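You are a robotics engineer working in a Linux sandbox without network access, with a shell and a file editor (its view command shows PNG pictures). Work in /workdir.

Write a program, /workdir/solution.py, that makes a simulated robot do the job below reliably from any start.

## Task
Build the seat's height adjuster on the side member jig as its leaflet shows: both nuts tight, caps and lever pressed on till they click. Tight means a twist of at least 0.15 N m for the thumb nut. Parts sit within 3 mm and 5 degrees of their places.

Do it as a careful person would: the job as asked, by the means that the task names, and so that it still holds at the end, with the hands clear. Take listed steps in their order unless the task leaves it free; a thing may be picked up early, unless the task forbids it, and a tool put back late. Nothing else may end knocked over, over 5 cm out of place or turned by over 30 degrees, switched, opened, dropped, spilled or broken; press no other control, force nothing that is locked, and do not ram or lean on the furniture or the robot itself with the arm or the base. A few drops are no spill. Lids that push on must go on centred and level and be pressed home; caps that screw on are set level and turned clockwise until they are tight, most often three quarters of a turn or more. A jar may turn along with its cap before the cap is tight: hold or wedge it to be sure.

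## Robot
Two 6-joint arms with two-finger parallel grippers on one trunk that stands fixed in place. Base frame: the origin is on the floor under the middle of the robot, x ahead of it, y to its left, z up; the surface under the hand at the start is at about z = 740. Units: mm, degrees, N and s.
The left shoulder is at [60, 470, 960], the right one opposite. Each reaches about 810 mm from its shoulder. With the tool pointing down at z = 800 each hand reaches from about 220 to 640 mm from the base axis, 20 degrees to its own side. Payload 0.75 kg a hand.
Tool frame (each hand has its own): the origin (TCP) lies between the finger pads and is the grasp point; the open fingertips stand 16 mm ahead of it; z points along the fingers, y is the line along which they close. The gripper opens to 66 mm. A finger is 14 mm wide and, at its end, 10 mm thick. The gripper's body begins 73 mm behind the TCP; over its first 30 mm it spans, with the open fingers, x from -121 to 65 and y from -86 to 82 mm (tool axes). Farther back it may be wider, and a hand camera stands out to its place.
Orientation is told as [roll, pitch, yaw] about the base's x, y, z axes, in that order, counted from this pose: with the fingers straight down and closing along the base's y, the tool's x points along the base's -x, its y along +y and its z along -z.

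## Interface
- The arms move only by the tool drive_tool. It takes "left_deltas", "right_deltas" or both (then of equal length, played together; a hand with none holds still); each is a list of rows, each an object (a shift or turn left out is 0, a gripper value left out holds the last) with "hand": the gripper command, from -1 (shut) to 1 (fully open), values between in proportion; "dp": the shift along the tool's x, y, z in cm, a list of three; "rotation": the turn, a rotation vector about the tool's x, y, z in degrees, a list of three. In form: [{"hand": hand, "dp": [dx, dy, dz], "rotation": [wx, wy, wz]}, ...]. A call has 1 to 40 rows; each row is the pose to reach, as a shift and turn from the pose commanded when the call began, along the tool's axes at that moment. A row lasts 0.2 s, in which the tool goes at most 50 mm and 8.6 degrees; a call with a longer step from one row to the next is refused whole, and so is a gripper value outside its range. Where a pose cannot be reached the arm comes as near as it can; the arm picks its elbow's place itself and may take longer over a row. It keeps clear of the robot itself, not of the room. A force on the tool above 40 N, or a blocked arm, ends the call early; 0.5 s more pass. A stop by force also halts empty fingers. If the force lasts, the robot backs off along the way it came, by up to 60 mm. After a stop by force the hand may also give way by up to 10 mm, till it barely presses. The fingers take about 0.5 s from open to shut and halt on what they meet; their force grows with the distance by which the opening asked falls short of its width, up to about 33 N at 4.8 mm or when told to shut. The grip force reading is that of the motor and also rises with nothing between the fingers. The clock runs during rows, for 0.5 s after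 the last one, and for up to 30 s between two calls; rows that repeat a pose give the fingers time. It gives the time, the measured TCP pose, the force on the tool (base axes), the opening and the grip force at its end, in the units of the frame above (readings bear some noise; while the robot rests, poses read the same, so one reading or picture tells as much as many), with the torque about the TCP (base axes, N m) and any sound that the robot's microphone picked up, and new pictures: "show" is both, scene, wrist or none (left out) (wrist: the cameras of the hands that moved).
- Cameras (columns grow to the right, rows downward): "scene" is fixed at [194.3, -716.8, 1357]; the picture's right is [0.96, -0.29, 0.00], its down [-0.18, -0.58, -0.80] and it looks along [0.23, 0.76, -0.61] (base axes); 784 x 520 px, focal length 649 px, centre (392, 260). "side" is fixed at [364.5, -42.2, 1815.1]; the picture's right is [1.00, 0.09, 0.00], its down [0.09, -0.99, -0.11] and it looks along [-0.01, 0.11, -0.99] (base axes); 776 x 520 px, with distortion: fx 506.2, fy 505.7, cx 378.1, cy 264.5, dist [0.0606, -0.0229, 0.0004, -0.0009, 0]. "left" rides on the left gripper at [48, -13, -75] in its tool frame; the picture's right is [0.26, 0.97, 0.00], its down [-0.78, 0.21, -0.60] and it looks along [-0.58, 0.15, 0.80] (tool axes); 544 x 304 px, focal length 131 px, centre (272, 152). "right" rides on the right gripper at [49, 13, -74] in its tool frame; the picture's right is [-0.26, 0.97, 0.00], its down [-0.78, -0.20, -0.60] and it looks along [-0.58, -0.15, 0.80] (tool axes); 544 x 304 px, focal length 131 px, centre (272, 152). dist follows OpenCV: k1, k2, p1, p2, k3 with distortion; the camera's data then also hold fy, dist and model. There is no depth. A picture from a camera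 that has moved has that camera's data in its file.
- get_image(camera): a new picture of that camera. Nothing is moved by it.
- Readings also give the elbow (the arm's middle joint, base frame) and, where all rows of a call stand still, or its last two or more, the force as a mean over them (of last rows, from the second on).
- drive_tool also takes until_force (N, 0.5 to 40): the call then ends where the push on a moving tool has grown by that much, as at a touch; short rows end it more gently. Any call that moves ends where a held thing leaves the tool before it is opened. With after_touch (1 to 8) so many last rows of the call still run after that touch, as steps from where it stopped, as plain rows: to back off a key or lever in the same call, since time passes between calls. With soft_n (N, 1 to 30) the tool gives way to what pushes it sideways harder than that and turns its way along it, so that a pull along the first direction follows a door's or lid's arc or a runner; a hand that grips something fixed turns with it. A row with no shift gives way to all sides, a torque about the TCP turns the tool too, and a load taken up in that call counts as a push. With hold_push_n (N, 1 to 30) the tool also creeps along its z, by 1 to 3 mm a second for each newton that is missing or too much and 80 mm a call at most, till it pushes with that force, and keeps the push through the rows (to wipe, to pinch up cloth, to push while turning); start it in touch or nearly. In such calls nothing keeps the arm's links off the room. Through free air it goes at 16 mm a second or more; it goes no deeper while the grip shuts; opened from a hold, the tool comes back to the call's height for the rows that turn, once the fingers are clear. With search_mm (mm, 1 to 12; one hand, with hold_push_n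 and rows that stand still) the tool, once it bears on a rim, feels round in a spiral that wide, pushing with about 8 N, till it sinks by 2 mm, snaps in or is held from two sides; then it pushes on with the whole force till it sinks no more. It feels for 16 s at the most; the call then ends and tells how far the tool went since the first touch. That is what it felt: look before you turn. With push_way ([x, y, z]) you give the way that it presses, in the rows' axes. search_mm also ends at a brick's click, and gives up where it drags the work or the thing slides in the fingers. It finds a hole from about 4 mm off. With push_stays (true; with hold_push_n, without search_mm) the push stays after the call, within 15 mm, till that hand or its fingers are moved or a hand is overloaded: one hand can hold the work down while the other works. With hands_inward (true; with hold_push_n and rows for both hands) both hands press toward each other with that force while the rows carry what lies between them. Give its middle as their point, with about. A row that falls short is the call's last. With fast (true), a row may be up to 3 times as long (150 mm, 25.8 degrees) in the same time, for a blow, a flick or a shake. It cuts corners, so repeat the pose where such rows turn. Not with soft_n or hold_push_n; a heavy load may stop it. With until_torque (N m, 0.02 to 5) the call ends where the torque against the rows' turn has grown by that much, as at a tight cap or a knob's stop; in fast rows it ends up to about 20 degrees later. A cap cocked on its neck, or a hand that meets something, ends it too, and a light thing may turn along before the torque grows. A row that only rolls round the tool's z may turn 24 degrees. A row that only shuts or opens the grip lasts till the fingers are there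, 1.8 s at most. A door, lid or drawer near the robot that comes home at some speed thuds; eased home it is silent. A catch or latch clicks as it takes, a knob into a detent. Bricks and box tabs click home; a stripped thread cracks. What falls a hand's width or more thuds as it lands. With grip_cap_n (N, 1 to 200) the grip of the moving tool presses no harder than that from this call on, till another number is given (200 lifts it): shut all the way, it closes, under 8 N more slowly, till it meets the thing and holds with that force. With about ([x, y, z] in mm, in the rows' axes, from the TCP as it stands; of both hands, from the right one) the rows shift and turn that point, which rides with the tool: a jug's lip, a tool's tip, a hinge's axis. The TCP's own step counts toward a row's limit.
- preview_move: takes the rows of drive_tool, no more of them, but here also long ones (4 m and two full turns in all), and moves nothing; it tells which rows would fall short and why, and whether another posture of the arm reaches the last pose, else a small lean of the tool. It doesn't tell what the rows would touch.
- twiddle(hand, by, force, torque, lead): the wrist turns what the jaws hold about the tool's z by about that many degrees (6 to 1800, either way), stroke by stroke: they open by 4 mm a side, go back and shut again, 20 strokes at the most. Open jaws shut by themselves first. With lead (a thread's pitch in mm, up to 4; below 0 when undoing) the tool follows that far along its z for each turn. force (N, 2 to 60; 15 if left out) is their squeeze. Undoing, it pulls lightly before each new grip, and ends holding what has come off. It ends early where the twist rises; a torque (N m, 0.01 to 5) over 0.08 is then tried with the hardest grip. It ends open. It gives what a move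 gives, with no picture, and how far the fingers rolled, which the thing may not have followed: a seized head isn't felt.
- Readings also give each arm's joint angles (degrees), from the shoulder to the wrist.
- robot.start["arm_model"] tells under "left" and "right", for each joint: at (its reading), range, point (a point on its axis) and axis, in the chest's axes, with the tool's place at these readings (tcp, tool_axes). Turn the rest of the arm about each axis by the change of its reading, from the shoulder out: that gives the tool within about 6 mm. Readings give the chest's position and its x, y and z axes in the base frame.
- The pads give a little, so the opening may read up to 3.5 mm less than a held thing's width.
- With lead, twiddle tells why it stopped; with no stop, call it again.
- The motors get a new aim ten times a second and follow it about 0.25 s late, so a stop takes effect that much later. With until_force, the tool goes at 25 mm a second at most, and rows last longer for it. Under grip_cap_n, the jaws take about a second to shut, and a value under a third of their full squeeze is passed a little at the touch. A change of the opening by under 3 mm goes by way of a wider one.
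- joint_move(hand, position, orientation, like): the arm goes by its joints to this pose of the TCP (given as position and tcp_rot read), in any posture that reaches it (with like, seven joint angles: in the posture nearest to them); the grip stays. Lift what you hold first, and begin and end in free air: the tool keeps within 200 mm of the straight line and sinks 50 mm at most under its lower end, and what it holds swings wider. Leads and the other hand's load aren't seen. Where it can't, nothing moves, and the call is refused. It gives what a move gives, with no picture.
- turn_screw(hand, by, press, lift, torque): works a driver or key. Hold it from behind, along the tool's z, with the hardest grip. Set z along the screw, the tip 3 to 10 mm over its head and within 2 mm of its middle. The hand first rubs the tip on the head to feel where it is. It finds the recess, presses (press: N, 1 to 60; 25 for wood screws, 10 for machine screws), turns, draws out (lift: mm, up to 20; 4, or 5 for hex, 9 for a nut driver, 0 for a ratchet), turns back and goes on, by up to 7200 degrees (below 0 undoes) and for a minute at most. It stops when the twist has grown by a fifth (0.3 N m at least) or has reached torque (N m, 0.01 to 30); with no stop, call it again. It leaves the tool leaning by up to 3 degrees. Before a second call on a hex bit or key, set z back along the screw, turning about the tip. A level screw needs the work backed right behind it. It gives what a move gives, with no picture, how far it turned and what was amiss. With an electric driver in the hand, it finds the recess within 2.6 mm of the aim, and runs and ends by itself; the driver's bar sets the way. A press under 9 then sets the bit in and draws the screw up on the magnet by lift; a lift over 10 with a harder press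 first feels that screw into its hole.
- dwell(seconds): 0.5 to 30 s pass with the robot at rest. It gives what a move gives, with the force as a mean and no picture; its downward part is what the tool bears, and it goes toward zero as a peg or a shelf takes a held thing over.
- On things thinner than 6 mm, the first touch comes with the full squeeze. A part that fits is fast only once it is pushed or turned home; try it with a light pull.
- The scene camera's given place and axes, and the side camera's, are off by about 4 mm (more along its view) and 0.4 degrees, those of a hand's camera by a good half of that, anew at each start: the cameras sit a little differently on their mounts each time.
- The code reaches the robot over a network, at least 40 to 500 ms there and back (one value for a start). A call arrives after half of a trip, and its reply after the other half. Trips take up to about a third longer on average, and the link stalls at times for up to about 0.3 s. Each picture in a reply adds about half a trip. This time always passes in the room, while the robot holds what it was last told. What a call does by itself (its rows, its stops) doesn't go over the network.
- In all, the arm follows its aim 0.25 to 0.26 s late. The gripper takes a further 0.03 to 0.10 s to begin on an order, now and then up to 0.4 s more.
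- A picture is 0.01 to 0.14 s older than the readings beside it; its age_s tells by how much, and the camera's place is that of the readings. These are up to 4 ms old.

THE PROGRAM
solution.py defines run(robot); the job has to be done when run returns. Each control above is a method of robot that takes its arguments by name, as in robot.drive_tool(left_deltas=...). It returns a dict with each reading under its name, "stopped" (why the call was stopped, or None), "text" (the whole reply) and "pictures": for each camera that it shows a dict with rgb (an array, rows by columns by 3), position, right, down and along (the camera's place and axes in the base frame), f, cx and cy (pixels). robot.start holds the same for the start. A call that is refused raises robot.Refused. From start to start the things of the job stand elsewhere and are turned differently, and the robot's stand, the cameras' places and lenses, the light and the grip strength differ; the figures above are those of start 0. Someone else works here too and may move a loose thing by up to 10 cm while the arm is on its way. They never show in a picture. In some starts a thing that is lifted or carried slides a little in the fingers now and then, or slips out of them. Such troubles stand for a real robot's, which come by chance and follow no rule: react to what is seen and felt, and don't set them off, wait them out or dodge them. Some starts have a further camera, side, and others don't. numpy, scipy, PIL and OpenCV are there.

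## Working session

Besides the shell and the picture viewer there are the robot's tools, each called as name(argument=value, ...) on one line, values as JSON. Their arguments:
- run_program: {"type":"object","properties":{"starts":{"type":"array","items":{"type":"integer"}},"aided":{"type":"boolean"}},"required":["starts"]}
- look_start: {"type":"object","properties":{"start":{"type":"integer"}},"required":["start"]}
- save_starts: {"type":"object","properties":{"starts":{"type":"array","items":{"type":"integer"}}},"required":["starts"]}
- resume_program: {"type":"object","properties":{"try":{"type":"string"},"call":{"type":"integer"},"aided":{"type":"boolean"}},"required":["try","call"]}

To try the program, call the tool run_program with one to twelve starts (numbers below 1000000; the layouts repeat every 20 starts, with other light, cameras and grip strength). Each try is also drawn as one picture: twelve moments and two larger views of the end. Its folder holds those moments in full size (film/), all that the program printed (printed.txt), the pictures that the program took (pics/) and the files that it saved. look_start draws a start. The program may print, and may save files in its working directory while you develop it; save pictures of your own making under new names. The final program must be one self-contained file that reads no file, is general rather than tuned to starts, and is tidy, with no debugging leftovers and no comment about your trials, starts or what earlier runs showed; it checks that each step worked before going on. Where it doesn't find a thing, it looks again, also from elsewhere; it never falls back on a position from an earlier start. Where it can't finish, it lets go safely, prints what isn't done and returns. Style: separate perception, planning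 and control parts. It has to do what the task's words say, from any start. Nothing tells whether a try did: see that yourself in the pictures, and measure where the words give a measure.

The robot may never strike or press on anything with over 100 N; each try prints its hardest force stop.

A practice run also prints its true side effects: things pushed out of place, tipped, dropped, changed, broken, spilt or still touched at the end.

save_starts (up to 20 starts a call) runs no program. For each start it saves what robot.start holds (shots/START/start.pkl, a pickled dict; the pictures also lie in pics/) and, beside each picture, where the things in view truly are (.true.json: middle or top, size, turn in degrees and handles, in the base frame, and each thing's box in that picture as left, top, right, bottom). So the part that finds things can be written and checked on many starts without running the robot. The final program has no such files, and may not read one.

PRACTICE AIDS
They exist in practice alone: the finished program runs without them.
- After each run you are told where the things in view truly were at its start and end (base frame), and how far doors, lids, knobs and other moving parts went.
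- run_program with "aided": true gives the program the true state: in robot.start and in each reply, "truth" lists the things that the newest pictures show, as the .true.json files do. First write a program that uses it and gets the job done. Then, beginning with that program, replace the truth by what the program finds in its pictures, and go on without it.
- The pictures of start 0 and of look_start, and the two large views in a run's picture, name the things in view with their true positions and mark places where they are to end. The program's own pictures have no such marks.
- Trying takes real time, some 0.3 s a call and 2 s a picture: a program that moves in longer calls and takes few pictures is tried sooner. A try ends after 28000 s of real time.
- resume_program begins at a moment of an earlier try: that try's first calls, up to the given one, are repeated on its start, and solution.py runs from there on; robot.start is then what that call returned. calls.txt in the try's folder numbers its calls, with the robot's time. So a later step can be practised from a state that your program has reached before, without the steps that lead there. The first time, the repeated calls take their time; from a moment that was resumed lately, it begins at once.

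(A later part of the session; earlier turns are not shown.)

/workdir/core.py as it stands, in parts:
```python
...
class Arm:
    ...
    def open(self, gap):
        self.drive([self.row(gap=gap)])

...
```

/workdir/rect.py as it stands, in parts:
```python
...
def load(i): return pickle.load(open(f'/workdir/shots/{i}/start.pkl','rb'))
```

```bash
cd /workdir; cat src/s8_job.py dev.py x9.py build.py nt.sh f.sh dv.py
```

```text
# ======================================================================================
# The job
# ======================================================================================

@dataclass
class Seat:
    """Where a part belongs in the jig's frame, and from how far above it is put there."""
    kind: Kind
    name: str
    pose: np.ndarray
    clear: float            # its foot is above the pins here
    entry: float = None     # the close fit begins here
    rest: float = 0.0       # it lies here before it is pressed or screwed home
    pressed: bool = False

    def __post_init__(self):
        self.entry = self.entry or self.clear

    @property
    def leeway(self):
        """How far above its rest a part may seem to be and still count as down."""
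        return 4.0 if self.pressed else 2.2

    def takes(self, at, jig):
        """Whether a part with this pose is on the seat's pins."""
        misses = carry(at, self.kind.holes) - carry(jig @ self.pose, self.kind.holes)[:, None]
        return ((np.linalg.norm(misses[..., :2], axis=2) < 3.5)
                & (misses[..., 2] < self.clear)).any(0).all()


def link_seat(kind, name, first, second):
    (x, y), (dx, dy) = np.add(first, second) / 2, np.subtract(second, first)
    return Seat(kind, name, level_pose(x, y, MEMBER_TOP + 2.3, np.arctan2(dy, dx)), 17.7, 7.7)


PINS = {"rear pivot": REAR_PIN, "front pivot": FRONT_PIN,
        "rear rail pin": REAR_RAIL_PIN, "front rail pin": FRONT_RAIL_PIN}
SHAFT = (30, -18)
BUSH_SEATS = [Seat(BUSH, f"bush on the {name}", level_pose(*PINS[name], MEMBER_TOP), 20)
              for name in ("rear pivot", "front pivot")]
LINK_SEATS = [link_seat(TOOTHED_LINK, "toothed link", REAR_PIN, REAR_RAIL_PIN),
              link_seat(FRONT_LINK, "front link", FRONT_PIN, FRONT_RAIL_PIN)]
CAP_SEATS = [Seat(CAP, f"cap on the {name}", level_pose(*pin, MEMBER_TOP + 10), 10, pressed=True)
             for name, pin in PINS.items()]
RATCHET_SEAT = Seat(RATCHET, "ratchet unit", level_pose(*SHAFT, MEMBER_TOP), 40)
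NUT_SEATS = [Seat(NUT, f"nut on the {name} stud", level_pose(*stud, MEMBER_TOP + 29.7), 10.3, rest=7.4)
             for name, stud in zip(("far", "near"), STUDS)]
LEVER_SEAT = Seat(LEVER, "lever", level_pose(*SHAFT, MEMBER_TOP + 30, np.pi / 2), 10.7, pressed=True)
HUB_SEAT = Seat(HUB_CAP, "hub cap", level_pose(*SHAFT, MEMBER_TOP + 41.5), 3.5, pressed=True)
SEATS = [*BUSH_SEATS, *LINK_SEATS, *CAP_SEATS, RATCHET_SEAT, *NUT_SEATS, LEVER_SEAT, HUB_SEAT]


class Job:
    """Fills the seats in the leaflet's order."""
    TRIES = 14

    def __init__(self, robot):
        self.rig = Rig(robot)
        self.scene = Scene(self.rig.calibration)
        self.surveyor = Surveyor(self.rig, self.scene)
        self.handler = Handler(self.rig, self.scene)
        self.to_do = list(SEATS)
        self.last_seen = np.array([400, 0, TABLE_Z])

    def choose(self, seat):
        """The part that is easiest to take to a seat, and the first leg of its way."""
        jig, options = self.rig.calibration.jig, []
        for part in self.scene.loose_of(seat.kind):
            planner = Planner(self.scene, part)
            if seat.takes(part.pose, jig):
                options = [(part, planner.in_place())]
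                break
            options.append((part, planner.first_leg(jig @ seat.pose, seat.clear + 5)))
        part, leg = min(options, key=lambda option: option[1].cost)
        if np.isinf(leg.cost):
            raise Trouble(f"no grasp takes the {seat.name} to its place")
        note(seat.name, leg.side, 'cost', leg.cost, 'tilt', np.arccos(-leg.picking[2, 2]) / DEG, leg.rest is not None, part.middle)
        return part, leg

    def attempt(self, fitter):
        """One pick and place; tells whether the seat is filled after it."""
        seat = fitter.seat
        if len(self.scene.loose_of(seat.kind)) < sum(each.kind is seat.kind for each in self.to_do):
            self.surveyor.search(seat.kind, self.last_seen)
        part, leg = self.choose(seat)
        self.last_seen = part.middle
        load = self.handler.pick(part, leg)
        if leg.rest is not None:
            self.handler.put_down(load)
            return False
        fitter.fit(load)
        return fitter.settle(trusted=True)

    def recover(self, fitter):
        """Frees the hand after trouble; tells whether the seat is filled all the same."""
        tips = carry(self.rig.active.tool, PINCH)
        if self.handler.load:
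            self.last_seen = tips
        self.handler.free_hand(fitter.seat)
        if np.linalg.norm(tips[:2] - fitter.place[:2, 3]) > 80 or any(
                fitter.holds(part.pose) for part in self.scene.loose_of(fitter.seat.kind)):
            return False
        return fitter.settle(trusted=False)

    def mount(self, seat):
        fitter = Fitter(self.handler, seat)
        step = self.attempt
        for _ in range(self.TRIES):
            try:
                if step(fitter):
                    return
                step = self.attempt
            except Hopeless:
                raise
            except Trouble as trouble:
                print(f"{seat.name}: {trouble}")
                note('TROUBLE', trouble, self.rig.reply['t'])
                step = self.recover
        raise Trouble(f"the {seat.name} was given up")

    def work(self):
        self.surveyor.survey()
        while self.to_do:
            self.mount(self.to_do[0])
            self.to_do.pop(0)

    def finish(self):
        """Lets go, takes the hands clear and tells how things stand."""
        if self.to_do:
            with suppress(Trouble):
                self.handler.free_hand(self.to_do[0])
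        for arm in self.rig.arms.values():
            if not arm.parked:
                with suppress(Trouble):
                    arm.park()
        if self.to_do:
            print("Not done:", ", ".join(seat.name for seat in self.to_do))
        else:
            print("The height adjuster is built.")
# ---- development hooks
import pickle as _pickle, time as _time
LOG=[];_T0=_time.time()
def note(*a):
    with open('notes.txt','a') as f: print(len(LOG),*[np.round(x,2) if isinstance(x,(np.ndarray,float,np.floating)) else x for x in a],file=f)
np.set_printoptions(precision=2,suppress=True,linewidth=200)
_call=Rig.call;NCALL=[0]
def _logged(self,control,**k):
    r=_call(self,control,**k);NCALL[0]+=1
    LOG.append(dict(kind='call',n=NCALL[0],control=control,args=k,reply={a:b for a,b in r.items() if a not in('pictures',)}));return r
Rig.call=_logged
_look=Arm.look
def _looked(self):
    v=_look(self);v.index=len(LOG)
    LOG.append(dict(kind='view',n=NCALL[0],side=self.side,picture=dict(rgb=v.rgb,f=v.focal,cx=v.centre[0]+.5,cy=v.centre[1]+.5),joints=v.joints,gap=v.gap,camera=v.camera,values=self.calibration.values.copy()));return v
Arm.look=_looked
_pic=Rig.picture
def _counted(self,side): NCALL[0]+=1;return _pic(self,side)
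Rig.picture=_counted
def save(rig):
    st=dict(rig.robot.start);st['pictures']={k:{a:b for a,b in p.items() if a!='rgb'} for k,p in st.get('pictures',{}).items()}
    _pickle.dump(dict(log=LOG,start=st,values=rig.calibration.values,sightings=rig.calibration.sightings),open('log.pkl','wb'));note('wall',_time.time()-_T0,'t',rig.reply['t'])
_track=Scene.track
def _tracked(self,part,view,*a):
    p0=part.pose.copy();t=Part(part.kind,p0,1,part.doubt.copy());t.loosen(.3,.1);ag,sh,at,_=t.fit(view,self.things(part),*a);ok=_track(self,part,view,*a);d=twist_between(p0,at)
    LOG[view.index].setdefault('parts',[]).append((KINDS.index(part.kind),inverse(view.camera)@at))
    note('  track',view.index,part.kind.name,ok,ag,sh,d[:3],d[3:]/DEG,'z',at[2,3]-TABLE_Z,'gap',view.gap);return ok
Scene.track=_tracked
import base64 as _b64,zlib as _zl
def checkpoint(job,tag):
    C=job.rig.calibration;S=job.scene;pp=lambda L:[(KINDS.index(p.kind),p.pose,p.weight,p.doubt) for p in L]
    st=dict(call=NCALL[0],start={k:v for k,v in START[0].items() if k!='pictures'},pictures={h:{a:b for a,b in START[0]['pictures'][h].items() if a!='rgb'} for h in SIDES},active=job.rig.active.side,values=C.values,cov=C.covariance,sightings=C.sightings,loose=pp(S.loose),mounted=pp(S.mounted),table=np.packbits(S.table),pad=np.packbits(S.pad),arms={h:(a.command,a.parked) for h,a in job.rig.arms.items()})
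    open(f'ck_{tag}.txt','w').write(_b64.b64encode(_zl.compress(_pickle.dumps(st))).decode());note('CHECKPOINT',tag,'call',NCALL[0])
START=[None]
class _Resumed:
    def __init__(s,robot,start): s._r=robot;s.start=start
    def __getattr__(s,k): return getattr(s._r,k)
def make_job(robot):
    if 'STATE' not in globals(): START[0]=robot.start;return Job(robot)
    st=_pickle.loads(_zl.decompress(_b64.b64decode(STATE)));s0=START[0]=st['start']
    s0['pictures']=st['pictures']
    job=Job(_Resumed(robot,s0));job.rig.reply=robot.start if 'left_position' in robot.start else robot.dwell(seconds=.5)
    C=job.rig.calibration;S=job.scene;C.values,C.covariance,C.sightings=st['values'],st['cov'],st['sightings'];NCALL[0]=st['call']
    S.loose,S.mounted=[[Part(KINDS[k],*r) for k,*r in st[n]] for n in('loose','mounted')]
    S.table,S.pad=[np.pad(u:=np.unpackbits(st[n]).reshape(S.table.shape[0],-1)>0,((0,0),(S.table.shape[1]-u.shape[1],0))) for n in('table','pad')]
    job.rig.active=job.rig.arms[st['active']]
    for h,a in job.rig.arms.items(): a.command,a.parked=st['arms'][h]
    return job
def extra(r): return [l for l in r['text'].split('\n') if not l.startswith(('t:','left_','right_','chest','left joints','right joints'))]
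def run(robot):
    job=make_job(robot)
    try:
        if 'STATE' not in globals(): job.surveyor.survey()
        del job.to_do[:len(job.scene.mounted)]
        while job.to_do:
            checkpoint(job,len(job.scene.mounted));job.mount(job.to_do[0]);job.to_do.pop(0)
    except Trouble as t: note('GAVE UP',t)
    finally:
        save(job.rig)
    job.finish()
import sys,glob
def core(upto='9'): return ''.join(open(f).read() for f in sorted(glob.glob('/workdir/src/s*.py')) if f.split('/')[-1][1]<=upto)
if __name__=='__main__':
    open('/workdir/core.py','w').write(core())
    open('/workdir/solution.py','w').write(core()+''.join('\n\n'+(f'STATE="{open(f).read()}"' if f.endswith('.txt') else open(f).read()) for f in sys.argv[1:]))
grep -v "  track\|  jig\|CHECKPOINT\|  approach\|  drift" runs/$1/notes.txt | sed 's/; the commanded pose is now the measured one//g; s/stopped in row [0-9]* ([a-z]* hand)://g; s/  */ /g' | cut -c1-${2:-190}
grep -v "  jig\|CHECK\|  drift" runs/$1/notes.txt | awk -v a=$2 -v b=$3 '$1>=a && $1<=b' | sed 's/  */ /g; s/; the commanded pose.*//' | cut -c1-${4:-160}
# offline helpers
import build,pickle,sys
open('/workdir/core.py','w').write(build.core())
from core import *
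from mont import mont
np.set_printoptions(precision=2,suppress=True,linewidth=200)
def shot(s): return pickle.load(open(f'/workdir/shots/{s}/start.pkl','rb'))
def mkview(rep,h,K): return View(rep['pictures'][h],h,K[h].joints(read_pose(rep,h)),rep[h+'_finger_gap'])
def draw(v,items=(),s=3,crop=None,cover=False,gamma=1):
    im=(255*(v.rgb[:,:,::-1]/255.)**gamma).astype(np.uint8)
    if cover: im=im.copy(); im[v.covered>0,0]=150
    im=cv2.resize(im,None,fx=s,fy=s,interpolation=cv2.INTER_CUBIC)
    for i,(sh,at,*o) in enumerate(items):
        P=carry(at,sh.points[v.visible(sh,at,*o)])
        for u in v.pixels(P): cv2.circle(im,tuple(np.round(((u+.5)*s-.5)*16).astype(int).tolist()),14,[(0,255,255),(255,0,255),(255,255,0)][i%3],-1,cv2.LINE_AA,4)
    return im if crop is None else im[int(max(0,crop[1])*s):int(crop[3]*s),int(max(0,crop[0])*s):int(crop[2]*s)]
def getrun(name):
    d=pickle.load(open(f'/workdir/runs/{name}/log.pkl','rb'));st=d['start']
    K={h:Kinematics(st,h) for h in SIDES};C=Calibration(st,K);C.values=d['values'];C.sightings=d['sightings'];V={}
    for i,e in enumerate(d['log']):
        if e['kind']=='view':
            v=View(e['picture'],e['side'],e['joints'],e['gap']);m=C.mount(v.side);v.cover_fingers(m);v.camera=C.tool(v.side,v.joints)@m;v.e=e;V[i]=v
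    return d,C,V
def around(v,p,r=60,s=4,items=(),gamma=.8):
    u=v.pixels(carry(inverse(v.camera),np.array([p],float)))[0];return draw(v,items,s,(u[0]-r,u[1]-r*.75,u[0]+r,u[1]+r*.75),gamma=gamma)
def refit(C,V,fingers=True):
    C.sightings=[];K=C.kinematics
    for h in SIDES:
        for v in [v for v in V.values() if v.side==h and v.gap>60][:3]:
            at,cov=C.expect(h);f=v.fit(Fingers(v.gap),at,cov,(8,6,4,3,2,1.5))
            if f.agreement>.85:C.sightings.append((h,None,f.pose,np.linalg.solve(np.eye(6)+f.information@C.wobble(h,f.pose),f.information),f.pull*0))
    fits=[]
    for v in V.values():
        at,cov=C.expect(v.side,v.joints);f=v.fit(JIG,at,C.wobble(v.side,at)*25,(3,2,1.5))
        if f.agreement>.7 and f.seen>60: fits.append((v,f))
    for v,f in fits:
        blur=np.eye(6)+f.information@C.wobble(v.side,f.pose);C.sightings.append((v.side,v.joints,f.pose,np.linalg.solve(blur,f.information),np.linalg.solve(blur,f.pull)))
    for _ in range(4): C.add(v.side,v.joints,Fit(f.pose))
    for v in V.values(): v.camera=C.tool(v.side,v.joints)@C.mount(v.side)
def ortho(v,T,z,x0,x1,y0,y1,res=.2,grid=10):
    x,y=np.meshgrid(np.arange(x0,x1,res),np.arange(y1,y0,-res));u=v.pixels(carry(inverse(v.camera)@T,np.dstack([x,y,0*x+z]))).astype(np.float32)
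    im=cv2.remap((255*(v.rgb[:,:,::-1]/255.)**.8).astype(np.uint8),u[...,0],u[...,1],cv2.INTER_CUBIC)
    for a in range(int(np.ceil(x0/grid))*grid,x1,grid):
        for b in range(int(np.ceil(y0/grid))*grid,y1,grid): cv2.circle(im,(int((a-x0)/res),int((y1-b)/res)),2 if a==0 or b==0 else 1,(0,0,255),-1)
    return im
```

```bash
cd /workdir; ls runs | tail -20; grep -h "TROUBLE\|GAVE" runs/029*/notes.txt /dev/null -H | sed 's/; the commanded.*//' | cut -c1-200; sh f.sh 029_start315 0 2000 | grep -n "toothed" | head -5
```

```text
028_start0
028_start205
028_start302
028_start315
028_start321
028_start324
028_start326
028_start336
029_start305
029_start308
029_start309
029_start310
029_start312
029_start313
029_start315
029_start317
029_start319
029_start321
029_start331
029_start336
runs/029_start305/notes.txt:268 TROUBLE something has come in the way of the thumb nut 545.9
runs/029_start305/notes.txt:360 TROUBLE the nut on the far stud would not go on 683.1
runs/029_start310/notes.txt:122 TROUBLE the left arm was stopped: stopped in row 12 (left hand): the held thing left the tool
runs/029_start310/notes.txt:230 TROUBLE the retaining cap is not where it was 409.1
runs/029_start312/notes.txt:216 TROUBLE the retaining cap is not where it was 365.9
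runs/029_start313/notes.txt:76 TROUBLE the fingers missed the pivot bush 162.8
runs/029_start313/notes.txt:85 TROUBLE the fingers missed the pivot bush 181.1
runs/029_start313/notes.txt:428 TROUBLE the right arm was stopped: stopped in row 11 (right hand): the held thing left the tool
runs/029_start313/notes.txt:442 TROUBLE the fingers missed the thumb nut 708.4
runs/029_start313/notes.txt:451 TROUBLE the fingers missed the thumb nut 722.4
runs/029_start313/notes.txt:462 TROUBLE the fingers missed the thumb nut 737.2
runs/029_start313/notes.txt:473 TROUBLE the fingers missed the thumb nut 752.7
runs/029_start313/notes.txt:485 TROUBLE the fingers missed the thumb nut 772.3
runs/029_start313/notes.txt:498 TROUBLE the fingers missed the thumb nut 792.7
runs/029_start313/notes.txt:500 GAVE UP the nut on the near stud was given up
runs/029_start315/notes.txt:90 TROUBLE the fingers missed the pivot bush 197.9
runs/029_start315/notes.txt:170 TROUBLE the left hand did not get to its place 311.2
runs/029_start315/notes.txt:171 TROUBLE the left arm was stopped: stopped in row 13 (left hand): the held thing left the tool
runs/029_start315/notes.txt:236 GAVE UP a toothed link is missing
runs/029_start319/notes.txt:79 TROUBLE the pivot bush is not where it was 181.1
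runs/029_start319/notes.txt:118 TROUBLE the left arm was stopped: stopped in row 12 (left hand): the held thing left the tool
runs/029_start321/notes.txt:281 TROUBLE the right arm was stopped: stopped in row 8 (right hand): the force on the tool passed its limit at 40 N (the readings are from after the stop)
runs/029_start321/notes.txt:282 TROUBLE the right arm was stopped: stopped in row 6 (right hand): the held thing left the tool
runs/029_start336/notes.txt:155 TROUBLE the retaining cap is not where it was 276.3
runs/029_start336/notes.txt:167 TROUBLE the retaining cap is not where it was 304.1
runs/029_start336/notes.txt:336 TROUBLE the left arm was stopped: stopped in row 9 (left hand): the force on the tool passed its limit at 44 N (the readings are from after the stop)
41:113 toothed link left cost 8.07 tilt 30.0 False [599.54 38.93 751.93]
42:115 track 114 toothed link True 0.79 0.66 [ 1.35 0.73 -0.37] [ 0.02 -0.02 -0.17] z 11.56 gap 65.9
43:117 track 116 toothed link True 0.77 0.32 [ 0.42 0.12 -0.13] [-0. -0.06 -0.07] z 11.43 gap 50.5
45:121 track 120 toothed link True 0.91 0.18 [0.89 0.25 0.11] [ 0.74 0.02 -0.28] z 11.54 gap 36.3
47:126 track 125 toothed link True 0.71 0.18 [-0.29 0.02 -0.08] [-0.82 0.11 0.42] z 48.39 gap 36.3
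```

```bash
cd /workdir; sh f.sh 029_start315 76 185 200; cat t18.py t20.py t17.py
```

```text
76 approach 0 [ 0.01 -0.1 -0.68] 0.1
76 entry [-0.01 0.1 23.18]
77 in [-0.5 -0.49 14. ] [1.8 2.5 4.3]
78 down [-0.11 -0.4 0.03] [-0.4 -0.2 9.1] False
81 SEATED bush on the rear pivot False 0.93 [ 0.47 -0.8 -0.06] 0.22 177.9
81 bush on the front pivot left cost 0.44 tilt 0.0 False [317.72 110.92 739.99]
84 track 83 pivot bush True 0.82 0.91 [ 0.04 -0.44 -0.06] [0. 0.02 0. ] z -0.07 gap 65.7
87 track 86 pivot bush True 0.89 0.89 [-0.28 -0.43 -0.75] [ 0. -0. -0.] z -0.81 gap 32.8
89 approach 0 [ 0.25 -0.43 0.54] 0.5
90 TROUBLE the fingers missed the pivot bush 197.9
92 bush on the front pivot left cost 0.44 tilt 0.0 False [317.47 110.05 739.19]
94 track 93 pivot bush True 0.77 0.91 [0.55 0.8 0.01] [-0. 0. -0.] z -0.8 gap 65.6
96 track 95 pivot bush True 0.85 0.9 [ 0.17 -0.27 0.47] [ 0.01 0.02 -0. ] z -0.33 gap 36.6
98 approach 0 [-0.16 0.15 0.1 ] 0.22
100 track 99 pivot bush True 0.88 0.44 [ 0.02 -0.11 0.04] [-0.05 -0.54 -0. ] z -0.3 gap 14.6
100 route [319. 111. 52.] [331. 112. 61.] [381. 117. 59.] [411. 120. 53.] [428. 121. 61.] [452. 124. 65.]
103 track 102 pivot bush True 0.68 0.43 [ 0.11 -0.21 0.14] [ 0.11 -0.61 -0. ] z 54.66 gap 14.0
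103 SLID? 0.88 0.68 0.82 [-1.13 -0.67 1.49 -0.19 2.33 0.01]
103 miss [-2.94 1.16 29.87 -0.59 2.65 0.01] held [ 2.46 -0.78 18.28]
105 approach 0 [ 1.11 -0.62 0.19] 1.28
107 approach 1 [-0.13 0.47 -1.01] 0.48
107 entry [ 0.13 -0.47 23.51]
109 in [-0.78 0.36 12.01] [ 0.3 -0.5 2.2]
110 down [-0.65 0.41 1.1 ] [-0.4 0.4 12.6] False
113 SEATED bush on the front pivot False 0.84 [-0.86 0.34 0.17] 0.95 233.8
113 toothed link left cost 8.07 tilt 30.0 False [599.54 38.93 751.93]
115 track 114 toothed link True 0.79 0.66 [ 1.35 0.73 -0.37] [ 0.02 -0.02 -0.17] z 11.56 gap 65.9
117 track 116 toothed link True 0.77 0.32 [ 0.42 0.12 -0.13] [-0. -0.06 -0.07] z 11.43 gap 50.5
119 approach 0 [ 0.06 -0.37 0.06] 0.37
121 track 120 toothed link True 0.91 0.18 [0.89 0.25 0.11] [ 0.74 0.02 -0.28] z 11.54 gap 36.3
121 route [603. 84. 27.] [563. 25. 44.] [528. -9. 77.] [510. -23. 77.] [485. -39. 77.] [450. -55. 61.]
126 track 125 toothed link True 0.71 0.18 [-0.29 0.02 -0.08] [-0.82 0.11 0.42] z 48.39 gap 36.3
126 SLID? 0.91 0.71 0.78 [ 0.57 4.57 -2.28 -0.91 0.88 1.32]
126 miss [ 0.98 -3.52 19.94 -1.56 0.36 -0.04] held [-31.07 -48.1 33.34]
128 approach 0 [-0.53 -1.41 -0.55] 1.62
130 approach 1 [-0. 0.44 0.56] 0.65
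130 entry [ 0. -0.44 19.64]
135 track 134 toothed link True 0.77 0.18 [-0.13 -0.18 -0.29] [-1.02 0.17 -0.02] z 45.97 gap 36.3
135 miss [ 0.1 -0.2 18.25 -0.89 0.15 -0.25] held [-30.75 -48.03 33.49]
137 approach 0 [ 0.86 -1.33 1.21] 1.72
139 approach 1 [-0.3 -1.39 1.67] 1.64
141 approach 2 [-0.56 1.84 -5.87] 1.97
143 approach 3 [0.12 0.58 0.76] 0.8
143 entry [-0.12 -0.58 9.44]
144 in [ 0.27 -0.17 4.12] [-12.1 10.6 5.4]
146 down [ 1.29 -1.99 3.97] [-13.1 14.9 12.7] False
150 track 149 toothed link True 0.49 0.17 [ 0.3 0.1 -0.16] [-0.94 -1.73 -0.66] z 34.91 gap 36.3
150 SLID? 0.77 0.49 0.87 [ 0.86 4.21 -5.87 -3.61 2.77 0.39]
150 miss [ 0.49 4.8 1.31 -3.28 2.98 -0.28] held [-31.43 -47.59 40.72]
152 approach 0 [ 1.89 4.28 -2.7 ] 4.71
154 approach 1 [ 2.3 4.09 -3.96] 4.72
156 approach 2 [ 2.1 3.67 -3.48] 4.28
158 approach 3 [ 2.33 3.4 -2.64] 4.28
160 approach 4 [ 2.39 3.12 -2.77] 4.17
162 approach 5 [ 2.45 2.76 -2.61] 3.94
164 approach 6 [ 2.5 2.42 -2.15] 3.77
166 approach 7 [ 2.46 1.95 -1.04] 3.46
168 approach 8 [2.42 1.98 0.18] 3.48
170 approach 9 [2.49 1.64 0.53] 3.33
170 TROUBLE the left hand did not get to its place 311.2
170 route [447. -55. 59.] [485. -39. 68.] [512. -22. 79.] [532. -7. 79.] [583. 55. 32.] [599. 86. 31.]
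171 TROUBLE the left arm was stopped: stopped in row 13 (left hand): the held thing left the tool
from dv import *
d,C,V=getrun(sys.argv[1]);lo,hi=int(sys.argv[2]),int(sys.argv[3]);ims=[]
for i,v in V.items():
    if lo<=i<=hi:
        its=[(KINDS[k].shape,at) for k,at in v.e.get('parts',[])][-1:]
        u=v.pixels(carry(inverse(C.mount(v.side)),np.array([[0,0,25.]])))[0];r=int(sys.argv[4]) if len(sys.argv)>4 else 55
        im=draw(v,its,int(round(200/r)),(u[0]-r,u[1]-r,u[0]+r,u[1]+r*.6),gamma=.8).copy();cv2.putText(im,str(i),(5,20),0,.7,(0,255,0),2);ims.append(im)
n=3;ims=[cv2.resize(i,ims[0].shape[1::-1]) for i in ims];ims+=[0*ims[0]]*(-len(ims)%n)
cv2.imwrite('v/a.png',np.vstack([np.hstack(ims[i:i+n]) for i in range(0,len(ims),n)]))
from dv import *
d,C,V=getrun(sys.argv[1]);lo,hi=int(sys.argv[2]),int(sys.argv[3]);side=sys.argv[4];K=C.kinematics[side]
cmd=None
for i,e in enumerate(d['log']):
    if e['kind']!='call':continue
    a=e['args'];r=e['reply'];rows=a.get(side+'_deltas')
    if e['control']=='joint_move' and a['hand']==side: cmd=pose(a['position'],Rotation.from_euler('xyz',a['orientation'],degrees=True).as_matrix()@TOOL_DOWN)
    elif rows and cmd is not None:
        cmd=twisted(cmd,np.r_[np.array(rows[-1]['dp'])*10,np.array(rows[-1]['rotation'])*DEG])
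        if r['stopped'] or 'hold_push_n' in a: cmd=None
    if lo<=i+1<=hi:
        q=K.joints(read_pose(r,side));T=C.tool(side,q);A=Arm.__new__(Arm);A.kinematics=K
        lean=(K.joints(cmd)-A.aim(q,0))/(A.aim(q,1)-A.aim(q,0)) if cmd is not None else ''
        print(i+1,e['control'][:5],len(rows or []),'hub',np.round(carry(T,(0,0,11.5))-C.jig[:3,3],1),'q',np.round(q/DEG,1),'lean',np.round(lean,1) if cmd is not None else '','F',r[side+'_wrist_force'])
import pickle,sys,glob
for n in sorted(glob.glob(sys.argv[1])):
    d=pickle.load(open(n+'/log.pkl','rb'))
    for i,e in enumerate(d['log']):
        if e['kind']=='call':
            x=[l.replace('; the commanded pose is now the measured one','')[:130] for l in e['reply']['text'].split('\n') if not l.startswith(('t:','left_','right_','chest','left joints','right joints','stops so far')) and ('snap' not in l or len(sys.argv)>2)]
            if x: print(n[5:],i+1,e['control'][:5],x)
```

```bash
cd /workdir; python3 t18.py 029_start315 118 172 70; python3 t20.py 029_start315 134 172 left
```

```text
134 dwell 0 hub [ 28.9 -63.5  49.6] q [-45.8  70.2  37.4 -28.1  53.9  53.7] lean [-1.2  0.8 -0.9  0.7 -0.1 -2.5] F [-1.5, 2.6, 1.7]
136 joint 0 hub [ 27.8 -61.9  42. ] q [-45.7  70.3  38.8 -28.8  52.5  54.8] lean [ 0.8 -1.4  1.5 -4.7 -2.5  1. ] F [9.6, -11.0, -6.4]
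137 joint 0 hub [ 28.2 -62.2  40.1] q [-45.7  70.2  39.6 -29.5  51.5  55.4] lean [ 1.1  0.1 -0.2 -1.8  0.  -0.1] F [6.4, -7.7, -1.2]
138 joint 0 hub [ 28.5 -62.1  43.6] q [-45.6  70.2  38.8 -29.2  52.5  54.9] lean [ 0.6 -1.3 -1.4  1.   0.8 -2.1] F [-0.4, 0.1, -5.6]
139 joint 0 hub [ 29.4 -62.3  39.7] q [-45.6  70.7  38.4 -29.   52.3  55.1] lean [-0.4  0.8 -0.3 -4.6 -4.   1. ] F [-9.0, 9.8, 2.6]
140 joint 0 hub [ 27.9 -61.8  40.6] q [-45.6  70.5  38.7 -29.2  52.5  55. ] lean [-1.4 -1.5 -0.  -0.8  1.  -3.2] F [10.0, -9.4, -7.3]
141 joint 0 hub [ 29.5 -65.3  47. ] q [-45.7  70.3  38.  -29.1  52.6  54.6] lean [-0.8 -0.6  0.5 -3.4 -5.4  1.3] F [-4.1, 5.2, -3.4]
142 joint 0 hub [ 27.5 -62.4  41.9] q [-45.7  70.3  38.9 -29.1  52.3  55. ] lean [ 0.1 -1.3  0.6 -2.1 -1.1 -0.1] F [13.9, -14.4, -5.9]
143 joint 0 hub [ 28.9 -64.2  40.5] q [-45.7  70.5  39.  -29.6  51.4  55.6] lean [ 0.7  1.  -0.7 -0.7  0.4 -1. ] F [0.4, -1.2, 2.0]
144 joint 0 hub [ 29.4 -63.8  35. ] q [-45.6  71.1  38.9 -30.   51.1  56.1] lean [-0.1  1.2 -0.5  0.7 -2.9  0.4] F [-12.1, 10.6, 5.4]
145 joint 0 hub [ 30.2 -65.2  35.1] q [-45.6  71.1  39.  -30.4  50.5  56.7] lean [ 0.   1.6 -0.9  0.5 -0.7 -0.9] F [-5.9, 8.4, 9.1]
146 joint 0 hub [ 30.7 -66.   34.9] q [-45.6  71.4  38.6 -30.6  50.6  57.2] lean [-0.2  1.8  0.  -1.  -4.4 -0.2] F [-13.1, 14.9, 12.7]
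147 drive 4 hub [ 29.4 -64.8  36.6] q [-45.6  71.2  38.3 -29.9  51.6  56.1] lean [ 0.2 -1.6  0.7 -1.6  0.1  1.8] F [4.9, -5.8, -7.3]
148 dwell 0 hub [ 29.7 -64.8  37.8] q [-45.6  71.1  38.2 -29.8  51.7  56.1] lean [ 0.2 -1.6  0.9 -2.4 -0.5  2. ] F [4.4, -5.9, -6.8]
149 dwell 0 hub [ 29.9 -64.7  38.4] q [-45.6  71.   38.4 -29.9  51.6  56.3] lean [ 0.  -1.5  0.5 -1.6  0.2  1. ] F [5.5, -6.5, -6.6]
151 joint 0 hub [ 27.1 -64.1  47.8] q [-44.5  68.5  43.3 -37.   48.8  61.8] lean [ 4.1 -1.3  1.9 -0.9  3.5  1.4] F [19.7, -25.6, -10.0]
152 joint 0 hub [ 27.  -63.5  45.2] q [-44.4  68.6  43.7 -37.8  48.4  62.5] lean [3.3 1.1 0.8 2.6 4.4 0.7] F [-6.0, -1.0, 1.9]
153 joint 0 hub [ 26.5 -63.1  46.6] q [-44.4  68.3  44.1 -38.   48.4  62.6] lean [ 4.3 -1.2  0.7  7.7  7.6 -2.6] F [22.3, -29.9, -12.4]
154 joint 0 hub [ 26.6 -63.3  46.4] q [-44.4  68.4  44.1 -37.9  48.3  62.7] lean [ 4.4  1.3 -0.5  4.2  4.1  2.1] F [-6.1, 0.1, 2.3]
155 joint 0 hub [ 26.6 -63.1  46.4] q [-44.4  68.4  43.9 -37.8  48.6  62.5] lean [ 5.1 -1.3  1.7  5.2  5.7  0.9] F [12.6, -21.1, -10.8]
156 joint 0 hub [ 26.9 -63.   46. ] q [-44.3  68.4  44.  -37.9  48.4  62.9] lean [4.9 1.3 1.4 3.1 3.2 2.5] F [4.3, -11.5, 2.4]
157 joint 0 hub [ 26.7 -62.7  45.6] q [-44.4  68.4  44.1 -37.9  48.4  62.8] lean [ 5.6 -1.3  1.6  4.5  6.4  0.9] F [9.5, -20.7, -11.4]
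158 joint 0 hub [ 26.8 -62.9  45.3] q [-44.4  68.5  44.1 -38.   48.3  63.2] lean [5.6 1.2 1.6 2.3 3.4 2.2] F [4.9, -12.0, 3.1]
159 joint 0 hub [ 26.6 -62.6  45.9] q [-44.3  68.3  44.4 -38.2  48.2  63.2] lean [ 6.  -1.2  1.2  6.5  7.4 -0.8] F [21.5, -29.9, -11.0]
160 joint 0 hub [ 26.9 -62.7  45.3] q [-44.3  68.4  44.4 -38.4  48.   63.8] lean [ 5.8  1.3  1.   5.6  4.6 -0.4] F [4.1, -10.8, 2.6]
161 joint 0 hub [ 26.7 -62.4  45.5] q [-44.3  68.3  44.4 -38.3  48.2  63.2] lean [ 6.5 -1.2  1.3  6.4  7.1 -0.8] F [10.0, -21.0, -11.9]
162 joint 0 hub [ 26.8 -62.4  45.1] q [-44.2  68.4  44.4 -38.5  48.2  63.9] lean [6.1 1.3 1.2 5.6 3.8 0.1] F [4.8, -12.2, 1.9]
163 joint 0 hub [ 26.6 -62.3  45.8] q [-44.2  68.4  44.3 -38.3  48.4  63.3] lean [ 6.7 -1.1  1.6  6.3  5.5 -0.6] F [10.1, -20.9, -10.0]
164 joint 0 hub [ 26.9 -62.2  44.6] q [-44.2  68.5  44.2 -38.6  48.4  64.1] lean [ 6.3  1.3  1.6  5.9  2.5 -0.1] F [4.1, -11.2, 3.1]
165 joint 0 hub [ 26.7 -61.8  43.8] q [-44.2  68.5  44.3 -38.4  48.3  63.5] lean [ 6.7 -0.9  0.8  7.7  7.  -1.9] F [9.2, -18.7, -8.5]
166 joint 0 hub [ 27.  -61.9  43.7] q [-44.2  68.7  44.  -38.3  48.5  64. ] lean [6.6 1.3 0.2 3.7 2.  0.2] F [-3.5, -6.1, 2.7]
167 joint 0 hub [ 26.8 -61.8  43.3] q [-44.2  68.7  44.1 -38.3  48.5  63.4] lean [ 6.9 -1.   0.2  7.   6.2 -1.4] F [7.4, -16.8, -8.1]
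168 joint 0 hub [ 27.1 -62.   42.4] q [-44.2  68.9  43.7 -38.2  48.7  63.9] lean [6.8 1.2 0.2 3.3 1.5 0.6] F [-9.9, 0.7, 2.5]
169 joint 0 hub [ 26.8 -61.8  44.2] q [-44.2  68.6  44.  -38.3  48.7  63.5] lean [ 7.1 -1.   0.7  6.8  5.6 -2.3] F [13.3, -23.9, -9.3]
170 joint 0 hub [ 27.1 -61.7  42.2] q [-44.2  69.   43.7 -38.1  48.8  64. ] lean [ 7.1  1.3 -0.7  2.4  1.6  0.2] F [-6.4, -0.8, 3.4]
171 drive 29 hub [ 88.1 -28.8  81.6] q [-41.6  62.9  47.5 -26.1  41.   37.2] lean  F [-5.5, 3.0, 0.2]
172 drive 1 hub [ 87.7 -29.   81.7] q [-41.6  62.9  47.4 -26.2  41.1  37.5] lean  F [-5.7, 4.1, 0.1]
```

View /workdir/v/a.png

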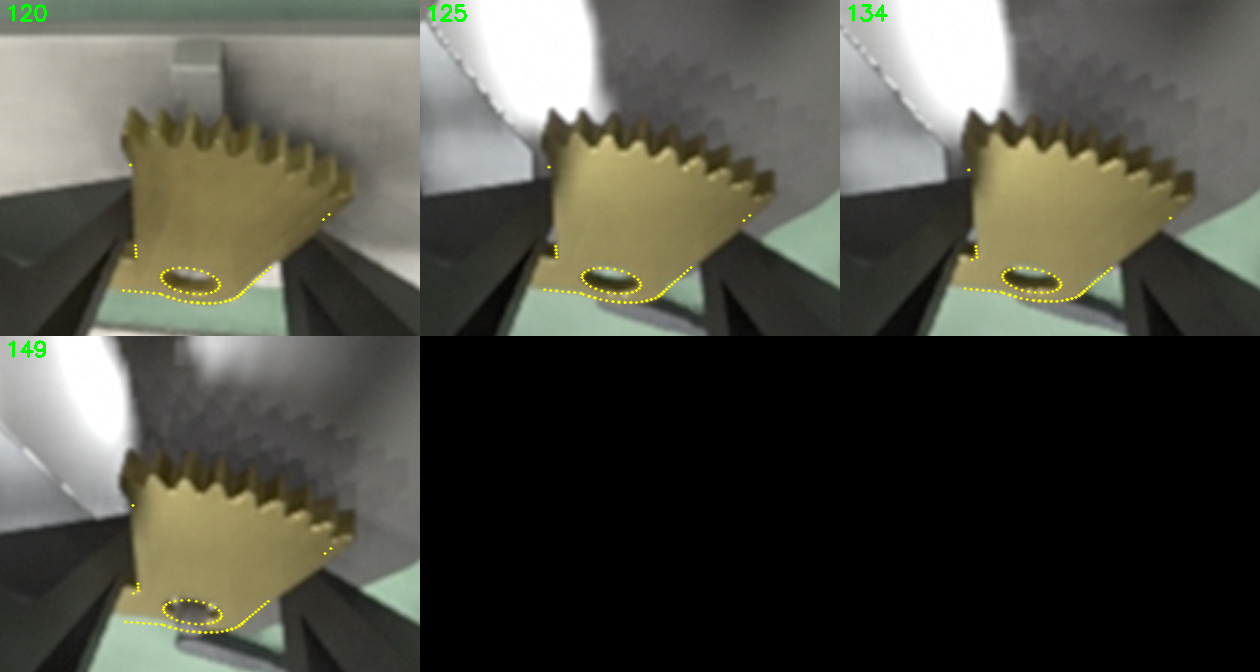

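```bash
cd /workdir; cat > t31.py <<'E'
import pickle,sys,glob,numpy as np
for n in sorted(glob.glob(sys.argv[1])):
    d=pickle.load(open(n+'/log.pkl','rb'));L=d['log'];out=[]
    for i,e in enumerate(L):
        if e['kind']=='call' and e['args'].get('grip_cap_n')==9:
            s=[k[:-7] for k in e['args'] if k.endswith('_deltas')][0];r=e['reply']
            p=[x for x in L[:i] if x['kind']=='call'][-1]['reply']
            out.append(f"{p[s+'_finger_gap']:.0f}>{r[s+'_finger_gap']:.1f}/{r[s+'_gripper_force']:.0f}/{r['t']-p['t']:.1f}")
    print(n[-3:],*out)
E
python3 t31.py 'runs/029*'; sh f.sh 029_start313 66 100
```

```text
305 31>14.7/6/2.2 31>15.0/6/2.4 39>23.2/8/2.3 38>23.3/9/2.2 39>22.9/7/2.5 39>22.7/7/2.2 36>20.8/8/2.2 36>20.9/7/2.2 36>20.8/8/2.4 41>24.3/9/2.5
308 31>15.0/5/2.0 31>15.7/8/1.8 39>22.9/7/2.0 39>23.0/7/2.0 39>23.0/7/2.0 39>22.9/8/1.8 36>21.0/9/1.8 36>20.9/9/1.8 36>21.1/7/2.0 41>24.9/7/1.7
309 31>15.2/7/2.2 31>15.6/7/2.3 39>23.3/7/2.2 39>23.4/7/2.4 39>23.1/7/2.0 39>22.5/7/2.2 39>22.9/7/2.4 36>20.9/7/2.0 37>20.9/7/2.3 41>25.0/8/2.2
310 31>15.5/8/2.6 31>14.4/8/2.0 30>15.6/7/1.9 39>23.5/6/1.9 38>23.5/8/2.0 39>22.2/9/1.9 39>23.1/7/2.1 39>23.5/7/2.0 40>22.9/8/2.1 36>20.8/8/1.9 36>21.0/8/1.9 41>24.5/9/1.9
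312 31>15.6/7/2.0 31>14.2/10/2.2 39>23.0/7/2.2 39>23.5/8/1.9 39>23.1/6/1.8 39>22.9/6/2.0 39>23.2/7/2.1 36>21.1/8/1.9 36>20.7/6/2.0 41>24.7/5/2.0
313 31>14.8/9/2.1 31>19.6/5/5.6 32>18.6/6/5.6 33>15.6/9/2.2 39>22.3/10/1.8 39>22.8/6/2.1 39>23.2/6/1.9 39>22.7/10/2.1 36>20.7/8/2.0 36>20.6/9/1.9 36>20.9/8/2.0 37>15.7/9/2.3 39>16.1/7/2.6 36>16.1/10/2.2 37>15.7/10/2.3 38>16.0/11/2.9 37>16.1/9/2.3
315 31>14.5/10/2.1 31>15.4/6/2.1 32>22.1/7/1.6 31>14.6/6/2.4
317 31>15.4/7/1.8 31>14.9/9/2.0 39>22.6/9/1.8 39>23.8/8/1.8 38>23.5/7/2.0 39>22.4/8/1.8 39>23.5/7/2.1 36>21.0/8/2.0 36>20.9/7/1.8 41>24.8/6/2.0
319 31>15.4/8/2.1 31>14.5/10/2.1 32>14.4/8/2.1 39>22.9/6/1.9 39>23.7/7/1.9 39>23.0/8/1.9 39>23.2/7/1.9 39>22.6/11/2.1 36>21.0/8/2.0 36>20.8/7/2.1 41>24.5/6/2.1
321 31>14.5/10/2.1 31>15.2/6/2.1 39>22.5/9/2.1 39>22.8/6/2.0 39>22.6/8/2.1 39>23.2/8/2.1 37>21.0/8/2.0 36>20.7/8/1.9 37>21.1/7/1.9 41>24.7/6/2.1
331 31>15.2/8/2.0 30>15.3/8/2.1 39>23.4/8/1.9 38>22.8/8/2.1 39>23.4/8/2.0 39>23.3/9/2.1 37>20.9/8/2.2 36>21.3/7/2.1 37>21.1/7/2.1 41>24.6/7/2.1
336 31>14.8/9/2.0 31>14.9/7/2.0 39>23.2/6/2.0 38>23.1/7/1.8 39>22.7/8/2.0 39>23.1/7/2.0 36>20.7/6/2.0 36>21.3/8/1.8 37>20.6/6/2.0 41>24.8/6/1.9
66 down [0.24 0.04 0.48] [-0.2 0.2 9.7] False
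69 SEATED bush on the rear pivot False 0.85 [0. 0.09 0.65] 1.11 146.6
69 bush on the front pivot left cost 0.61 tilt 8.0 False [310.68 357.71 740.02]
71 track 70 pivot bush True 0.89 0.92 [ 0.21 0. -0.15] [ 0. 0.01 -0. ] z -0.2 gap 65.8
73 track 72 pivot bush True 0.85 0.89 [-0.11 0.54 -0.29] [0.01 0. 0. ] z -0.48 gap 30.8
75 approach 0 [-0.24 -0.06 -0.14] 0.24
76 TROUBLE the fingers missed the pivot bush 162.8
78 bush on the front pivot left cost 0.61 tilt 8.0 False [311.35 357.47 739.52]
80 track 79 pivot bush True 0.83 0.92 [-0.34 -0.5 -0.03] [-0.01 0.02 0. ] z -0.51 gap 65.4
82 track 81 pivot bush True 0.9 0.89 [0.05 0.2 0.21] [ 0.02 -0. -0. ] z -0.3 gap 39.0
84 approach 0 [-0.93 0.42 -0.23] 1.02
85 TROUBLE the fingers missed the pivot bush 181.1
87 bush on the front pivot left cost 0.61 tilt 8.0 False [311.06 357.16 739.7 ]
89 track 88 pivot bush True 0.87 0.91 [ 0.75 0.29 -0.06] [-0.03 0.04 0. ] z -0.36 gap 65.9
91 track 90 pivot bush True 0.87 0.89 [0.08 0.03 0.32] [ 0.01 -0.01 -0. ] z -0.04 gap 42.3
93 approach 0 [-0.58 -0.13 0.72] 0.59
95 track 94 pivot bush True 0.91 0.5 [-0.48 0.17 0.1 ] [ 0.21 -0.17 0. ] z 0.05 gap 15.6
95 route [311. 357. 27.] [375. 229. 49.] [386. 206. 62.] [399. 179. 66.]
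98 track 97 pivot bush True 0.79 0.45 [-0.23 0.03 0.25] [ 0.31 0.6 -0. ] z 52.61 gap 14.9
98 miss [-2.84 -0.4 26.13 -0.01 1.11 0. ] held [ 1.05 0.19 20.58]
100 approach 0 [-0.29 -0.2 -0.39] 0.36
100 entry [ 0.29 0.2 22.89]
```

```bash
cd /workdir; sh f.sh 029_start321 268 310; echo; sh f.sh 029_start310 108 140; echo; sh f.sh 029_start319 106 135
```

```text
269 approach 0 [-0.93 0.85 -0.16] 1.33
271 approach 1 [ 0.28 0.99 -0.49] 1.11
273 approach 2 [-0.9 -0.17 1.42] 0.91
275 approach 3 [0.03 1.69 4.67] 1.71
277 approach 4 [-0.22 0.35 1.31] 0.42
277 entry [ 0.22 -0.35 41.3 ]
278 in [ 0.49 -1.2 33.36] [2.7 0.5 1. ]
280 down [1.26 0.27 4. ] [-12.8 -15.6 9.9] False
281 TROUBLE the right arm was stopped: stopped in row 8 (right hand): the force on the tool passed its limit at 40 N (the readings are from after the stop)
281 route [448. 98. 123.] [457. 75. 123.] [478. 22. 107.] [491. -11. 106.] [520. -87. 67.]
282 TROUBLE the right arm was stopped: stopped in row 6 (right hand): the held thing left the tool
287 SEATED ratchet unit True 0.84 [0.07 0.08 0.14] [0.06 0.4 0.81] 1.18 480.7
289 SEATED ratchet unit True 0.84 [-0.03 -0.13 0.11] [-0.04 0.45 0.63] 1.19 483.0
289 nut on the far stud left cost 5.65 tilt 12.0 False [395.1 -54.93 739.97]
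293 track 292 thumb nut True 0.95 0.81 [ 0.03 -0.05 -0.13] [-0. 0. -0.] z -0.23 gap 66.0
295 track 294 thumb nut True 0.99 0.81 [ 0.43 0.29 -0.87] [-0.01 0. 0. ] z -1.1 gap 37.1
297 approach 0 [ 0.48 -0.94 0.93] 1.05
299 track 298 thumb nut True 0.96 0.51 [-0.08 -0.17 0.18] [ 0.05 0.4 -0. ] z -0.92 gap 21.0
299 route [397. -57. 29.] [408. -38. 43.] [432. 6. 68.] [470. 76. 84.] [487. 108. 88.]
302 track 301 thumb nut True 1.0 0.51 [-0.04 0.09 -0.01] [ 0.23 0.4 -0. ] z 71.65 gap 20.4
302 miss [-3.19 0.38 15.84 0.08 0.65 -0. ] held [ 4.1 -0.09 21.52]
304 approach 0 [-0.22 -0.46 0.43] 0.51
304 entry [ 0.22 0.46 12.37]
305 in [-0.5 0.15 8.29] [0.4 0.5 9.3]
305 down [-0.5 0.15 8.29] [0.4 0.5 9.3] False
305 span 513.95 level 5.37 slant 12.42 left 2044.8
309 return 150.0 [ 0.38 -1.24 9.08] [ 0.4 -1.7 -3.4]

109 track 108 toothed link True 0.89 0.67 [ 0.42 0.42 -0.22] [-0.05 -0.08 -0.18] z 11.79 gap 65.9
115 track 114 toothed link True 0.89 0.34 [ 0.58 0.1 -0.28] [ 0.01 -0.06 -0.05] z 11.52 gap 49.7
117 approach 0 [ 1.45 -0.91 2.71] 1.72
119 approach 1 [-0.13 -0.51 0.61] 0.52
121 track 120 toothed link True 0.99 0.17 [0.82 0.17 0.07] [ 0.11 0.49 -0.61] z 11.58 gap 35.7
121 route [543. 32. 28.] [520. -14. 48.] [488. -54. 80.] [433. -96. 80.] [ 403. -109. 64.]
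122 TROUBLE the left arm was stopped: stopped in row 12 (left hand): the held thing left the tool
128 toothed link right cost 2.4 tilt 18.0 False [490.01 -58.95 752.37]
130 track 129 toothed link True 0.83 0.49 [ 1.71 -0.76 0.16] [-0.02 -0.02 -2.3 ] z 12.53 gap 65.3
134 track 133 toothed link True 0.61 0.55 [ 0.1 -0.73 -0.63] [-0.01 -0.1 -0.43] z 11.9 gap 37.4
136 approach 0 [0.31 0.57 0.55] 0.65
138 track 137 toothed link True 0.7 0.41 [-0.01 -0.31 1.13] [ 0.67 -2.79 -0.01] z 13.03 gap 21.6
138 route [505. -63. 45.] [463. -82. 79.] [ 384. -128. 78.] [ 366. -139. 62.]
140 track 139 toothed link True 0.73 0.4 [0.74 0.06 0.87] [ 0.58 -1.31 -0.28] z 54.21 gap 21.6
140 miss [ 2.14 0.95 25. 0.84 -1.31 -0.43] held [11.39 0.3 10.73]

106 SEATED bush on the front pivot False 0.99 [ 0.16 0.36 -0.12] 1.03 223.6
106 toothed link left cost 7.89 tilt 35.0 False [552.61 -1.19 752.26]
108 track 107 toothed link True 0.92 0.66 [0.26 0.17 0.34] [-0.01 -0.1 0.06] z 12.6 gap 65.8
110 track 109 toothed link True 0.86 0.39 [-0.33 0.06 0.42] [-0.02 -0.19 -0.12] z 13.02 gap 50.9
112 approach 0 [ 0.71 -0.27 1.63] 0.76
114 approach 1 [ 0.38 -0.83 -0.09] 0.92
117 track 116 toothed link True 0.93 0.17 [ 0.69 -0.03 -0.04] [-0.65 -0.51 -1.02] z 12.99 gap 35.9
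117 route [555. 46. 28.] [543. 24. 43.] [494. -41. 61.] [476. -57. 80.] [458. -72. 80.] [427. -91. 79.] [ 399. -103. 64.]
118 TROUBLE the left arm was stopped: stopped in row 12 (left hand): the held thing left the tool
123 toothed link right cost 7.31 tilt 18.42 False [513.27 -22.91 751.91]
126 track 125 toothed link True 0.85 0.55 [-3.01 0.37 0.39] [-0.04 -0.01 0.29] z 12.3 gap 66.1
128 track 127 toothed link True 0.8 0.6 [ 0.37 -0.03 0.78] [-0.04 0.03 0.17] z 13.08 gap 37.1
130 approach 0 [-0.24 0.83 -0.36] 0.87
132 track 131 toothed link True 0.81 0.44 [ 0.24 -0.06 -0.12] [-2.83 0.31 0.09] z 12.96 gap 21.9
132 route [533. -23. 27.] [515. -34. 38.] [464. -68. 75.] [425. -94. 79.] [ 380. -124. 78.] [ 362. -135. 63.]
134 track 133 toothed link True 0.92 0.44 [ 0.12 -0.06 -0.07] [-0.6 0.03 -0.22] z 53.04 gap 21.5
134 miss [ 0.51 0.44 24.03 -0.32 -0.26 -0.38] held [11.53 0.16 13.93]
```

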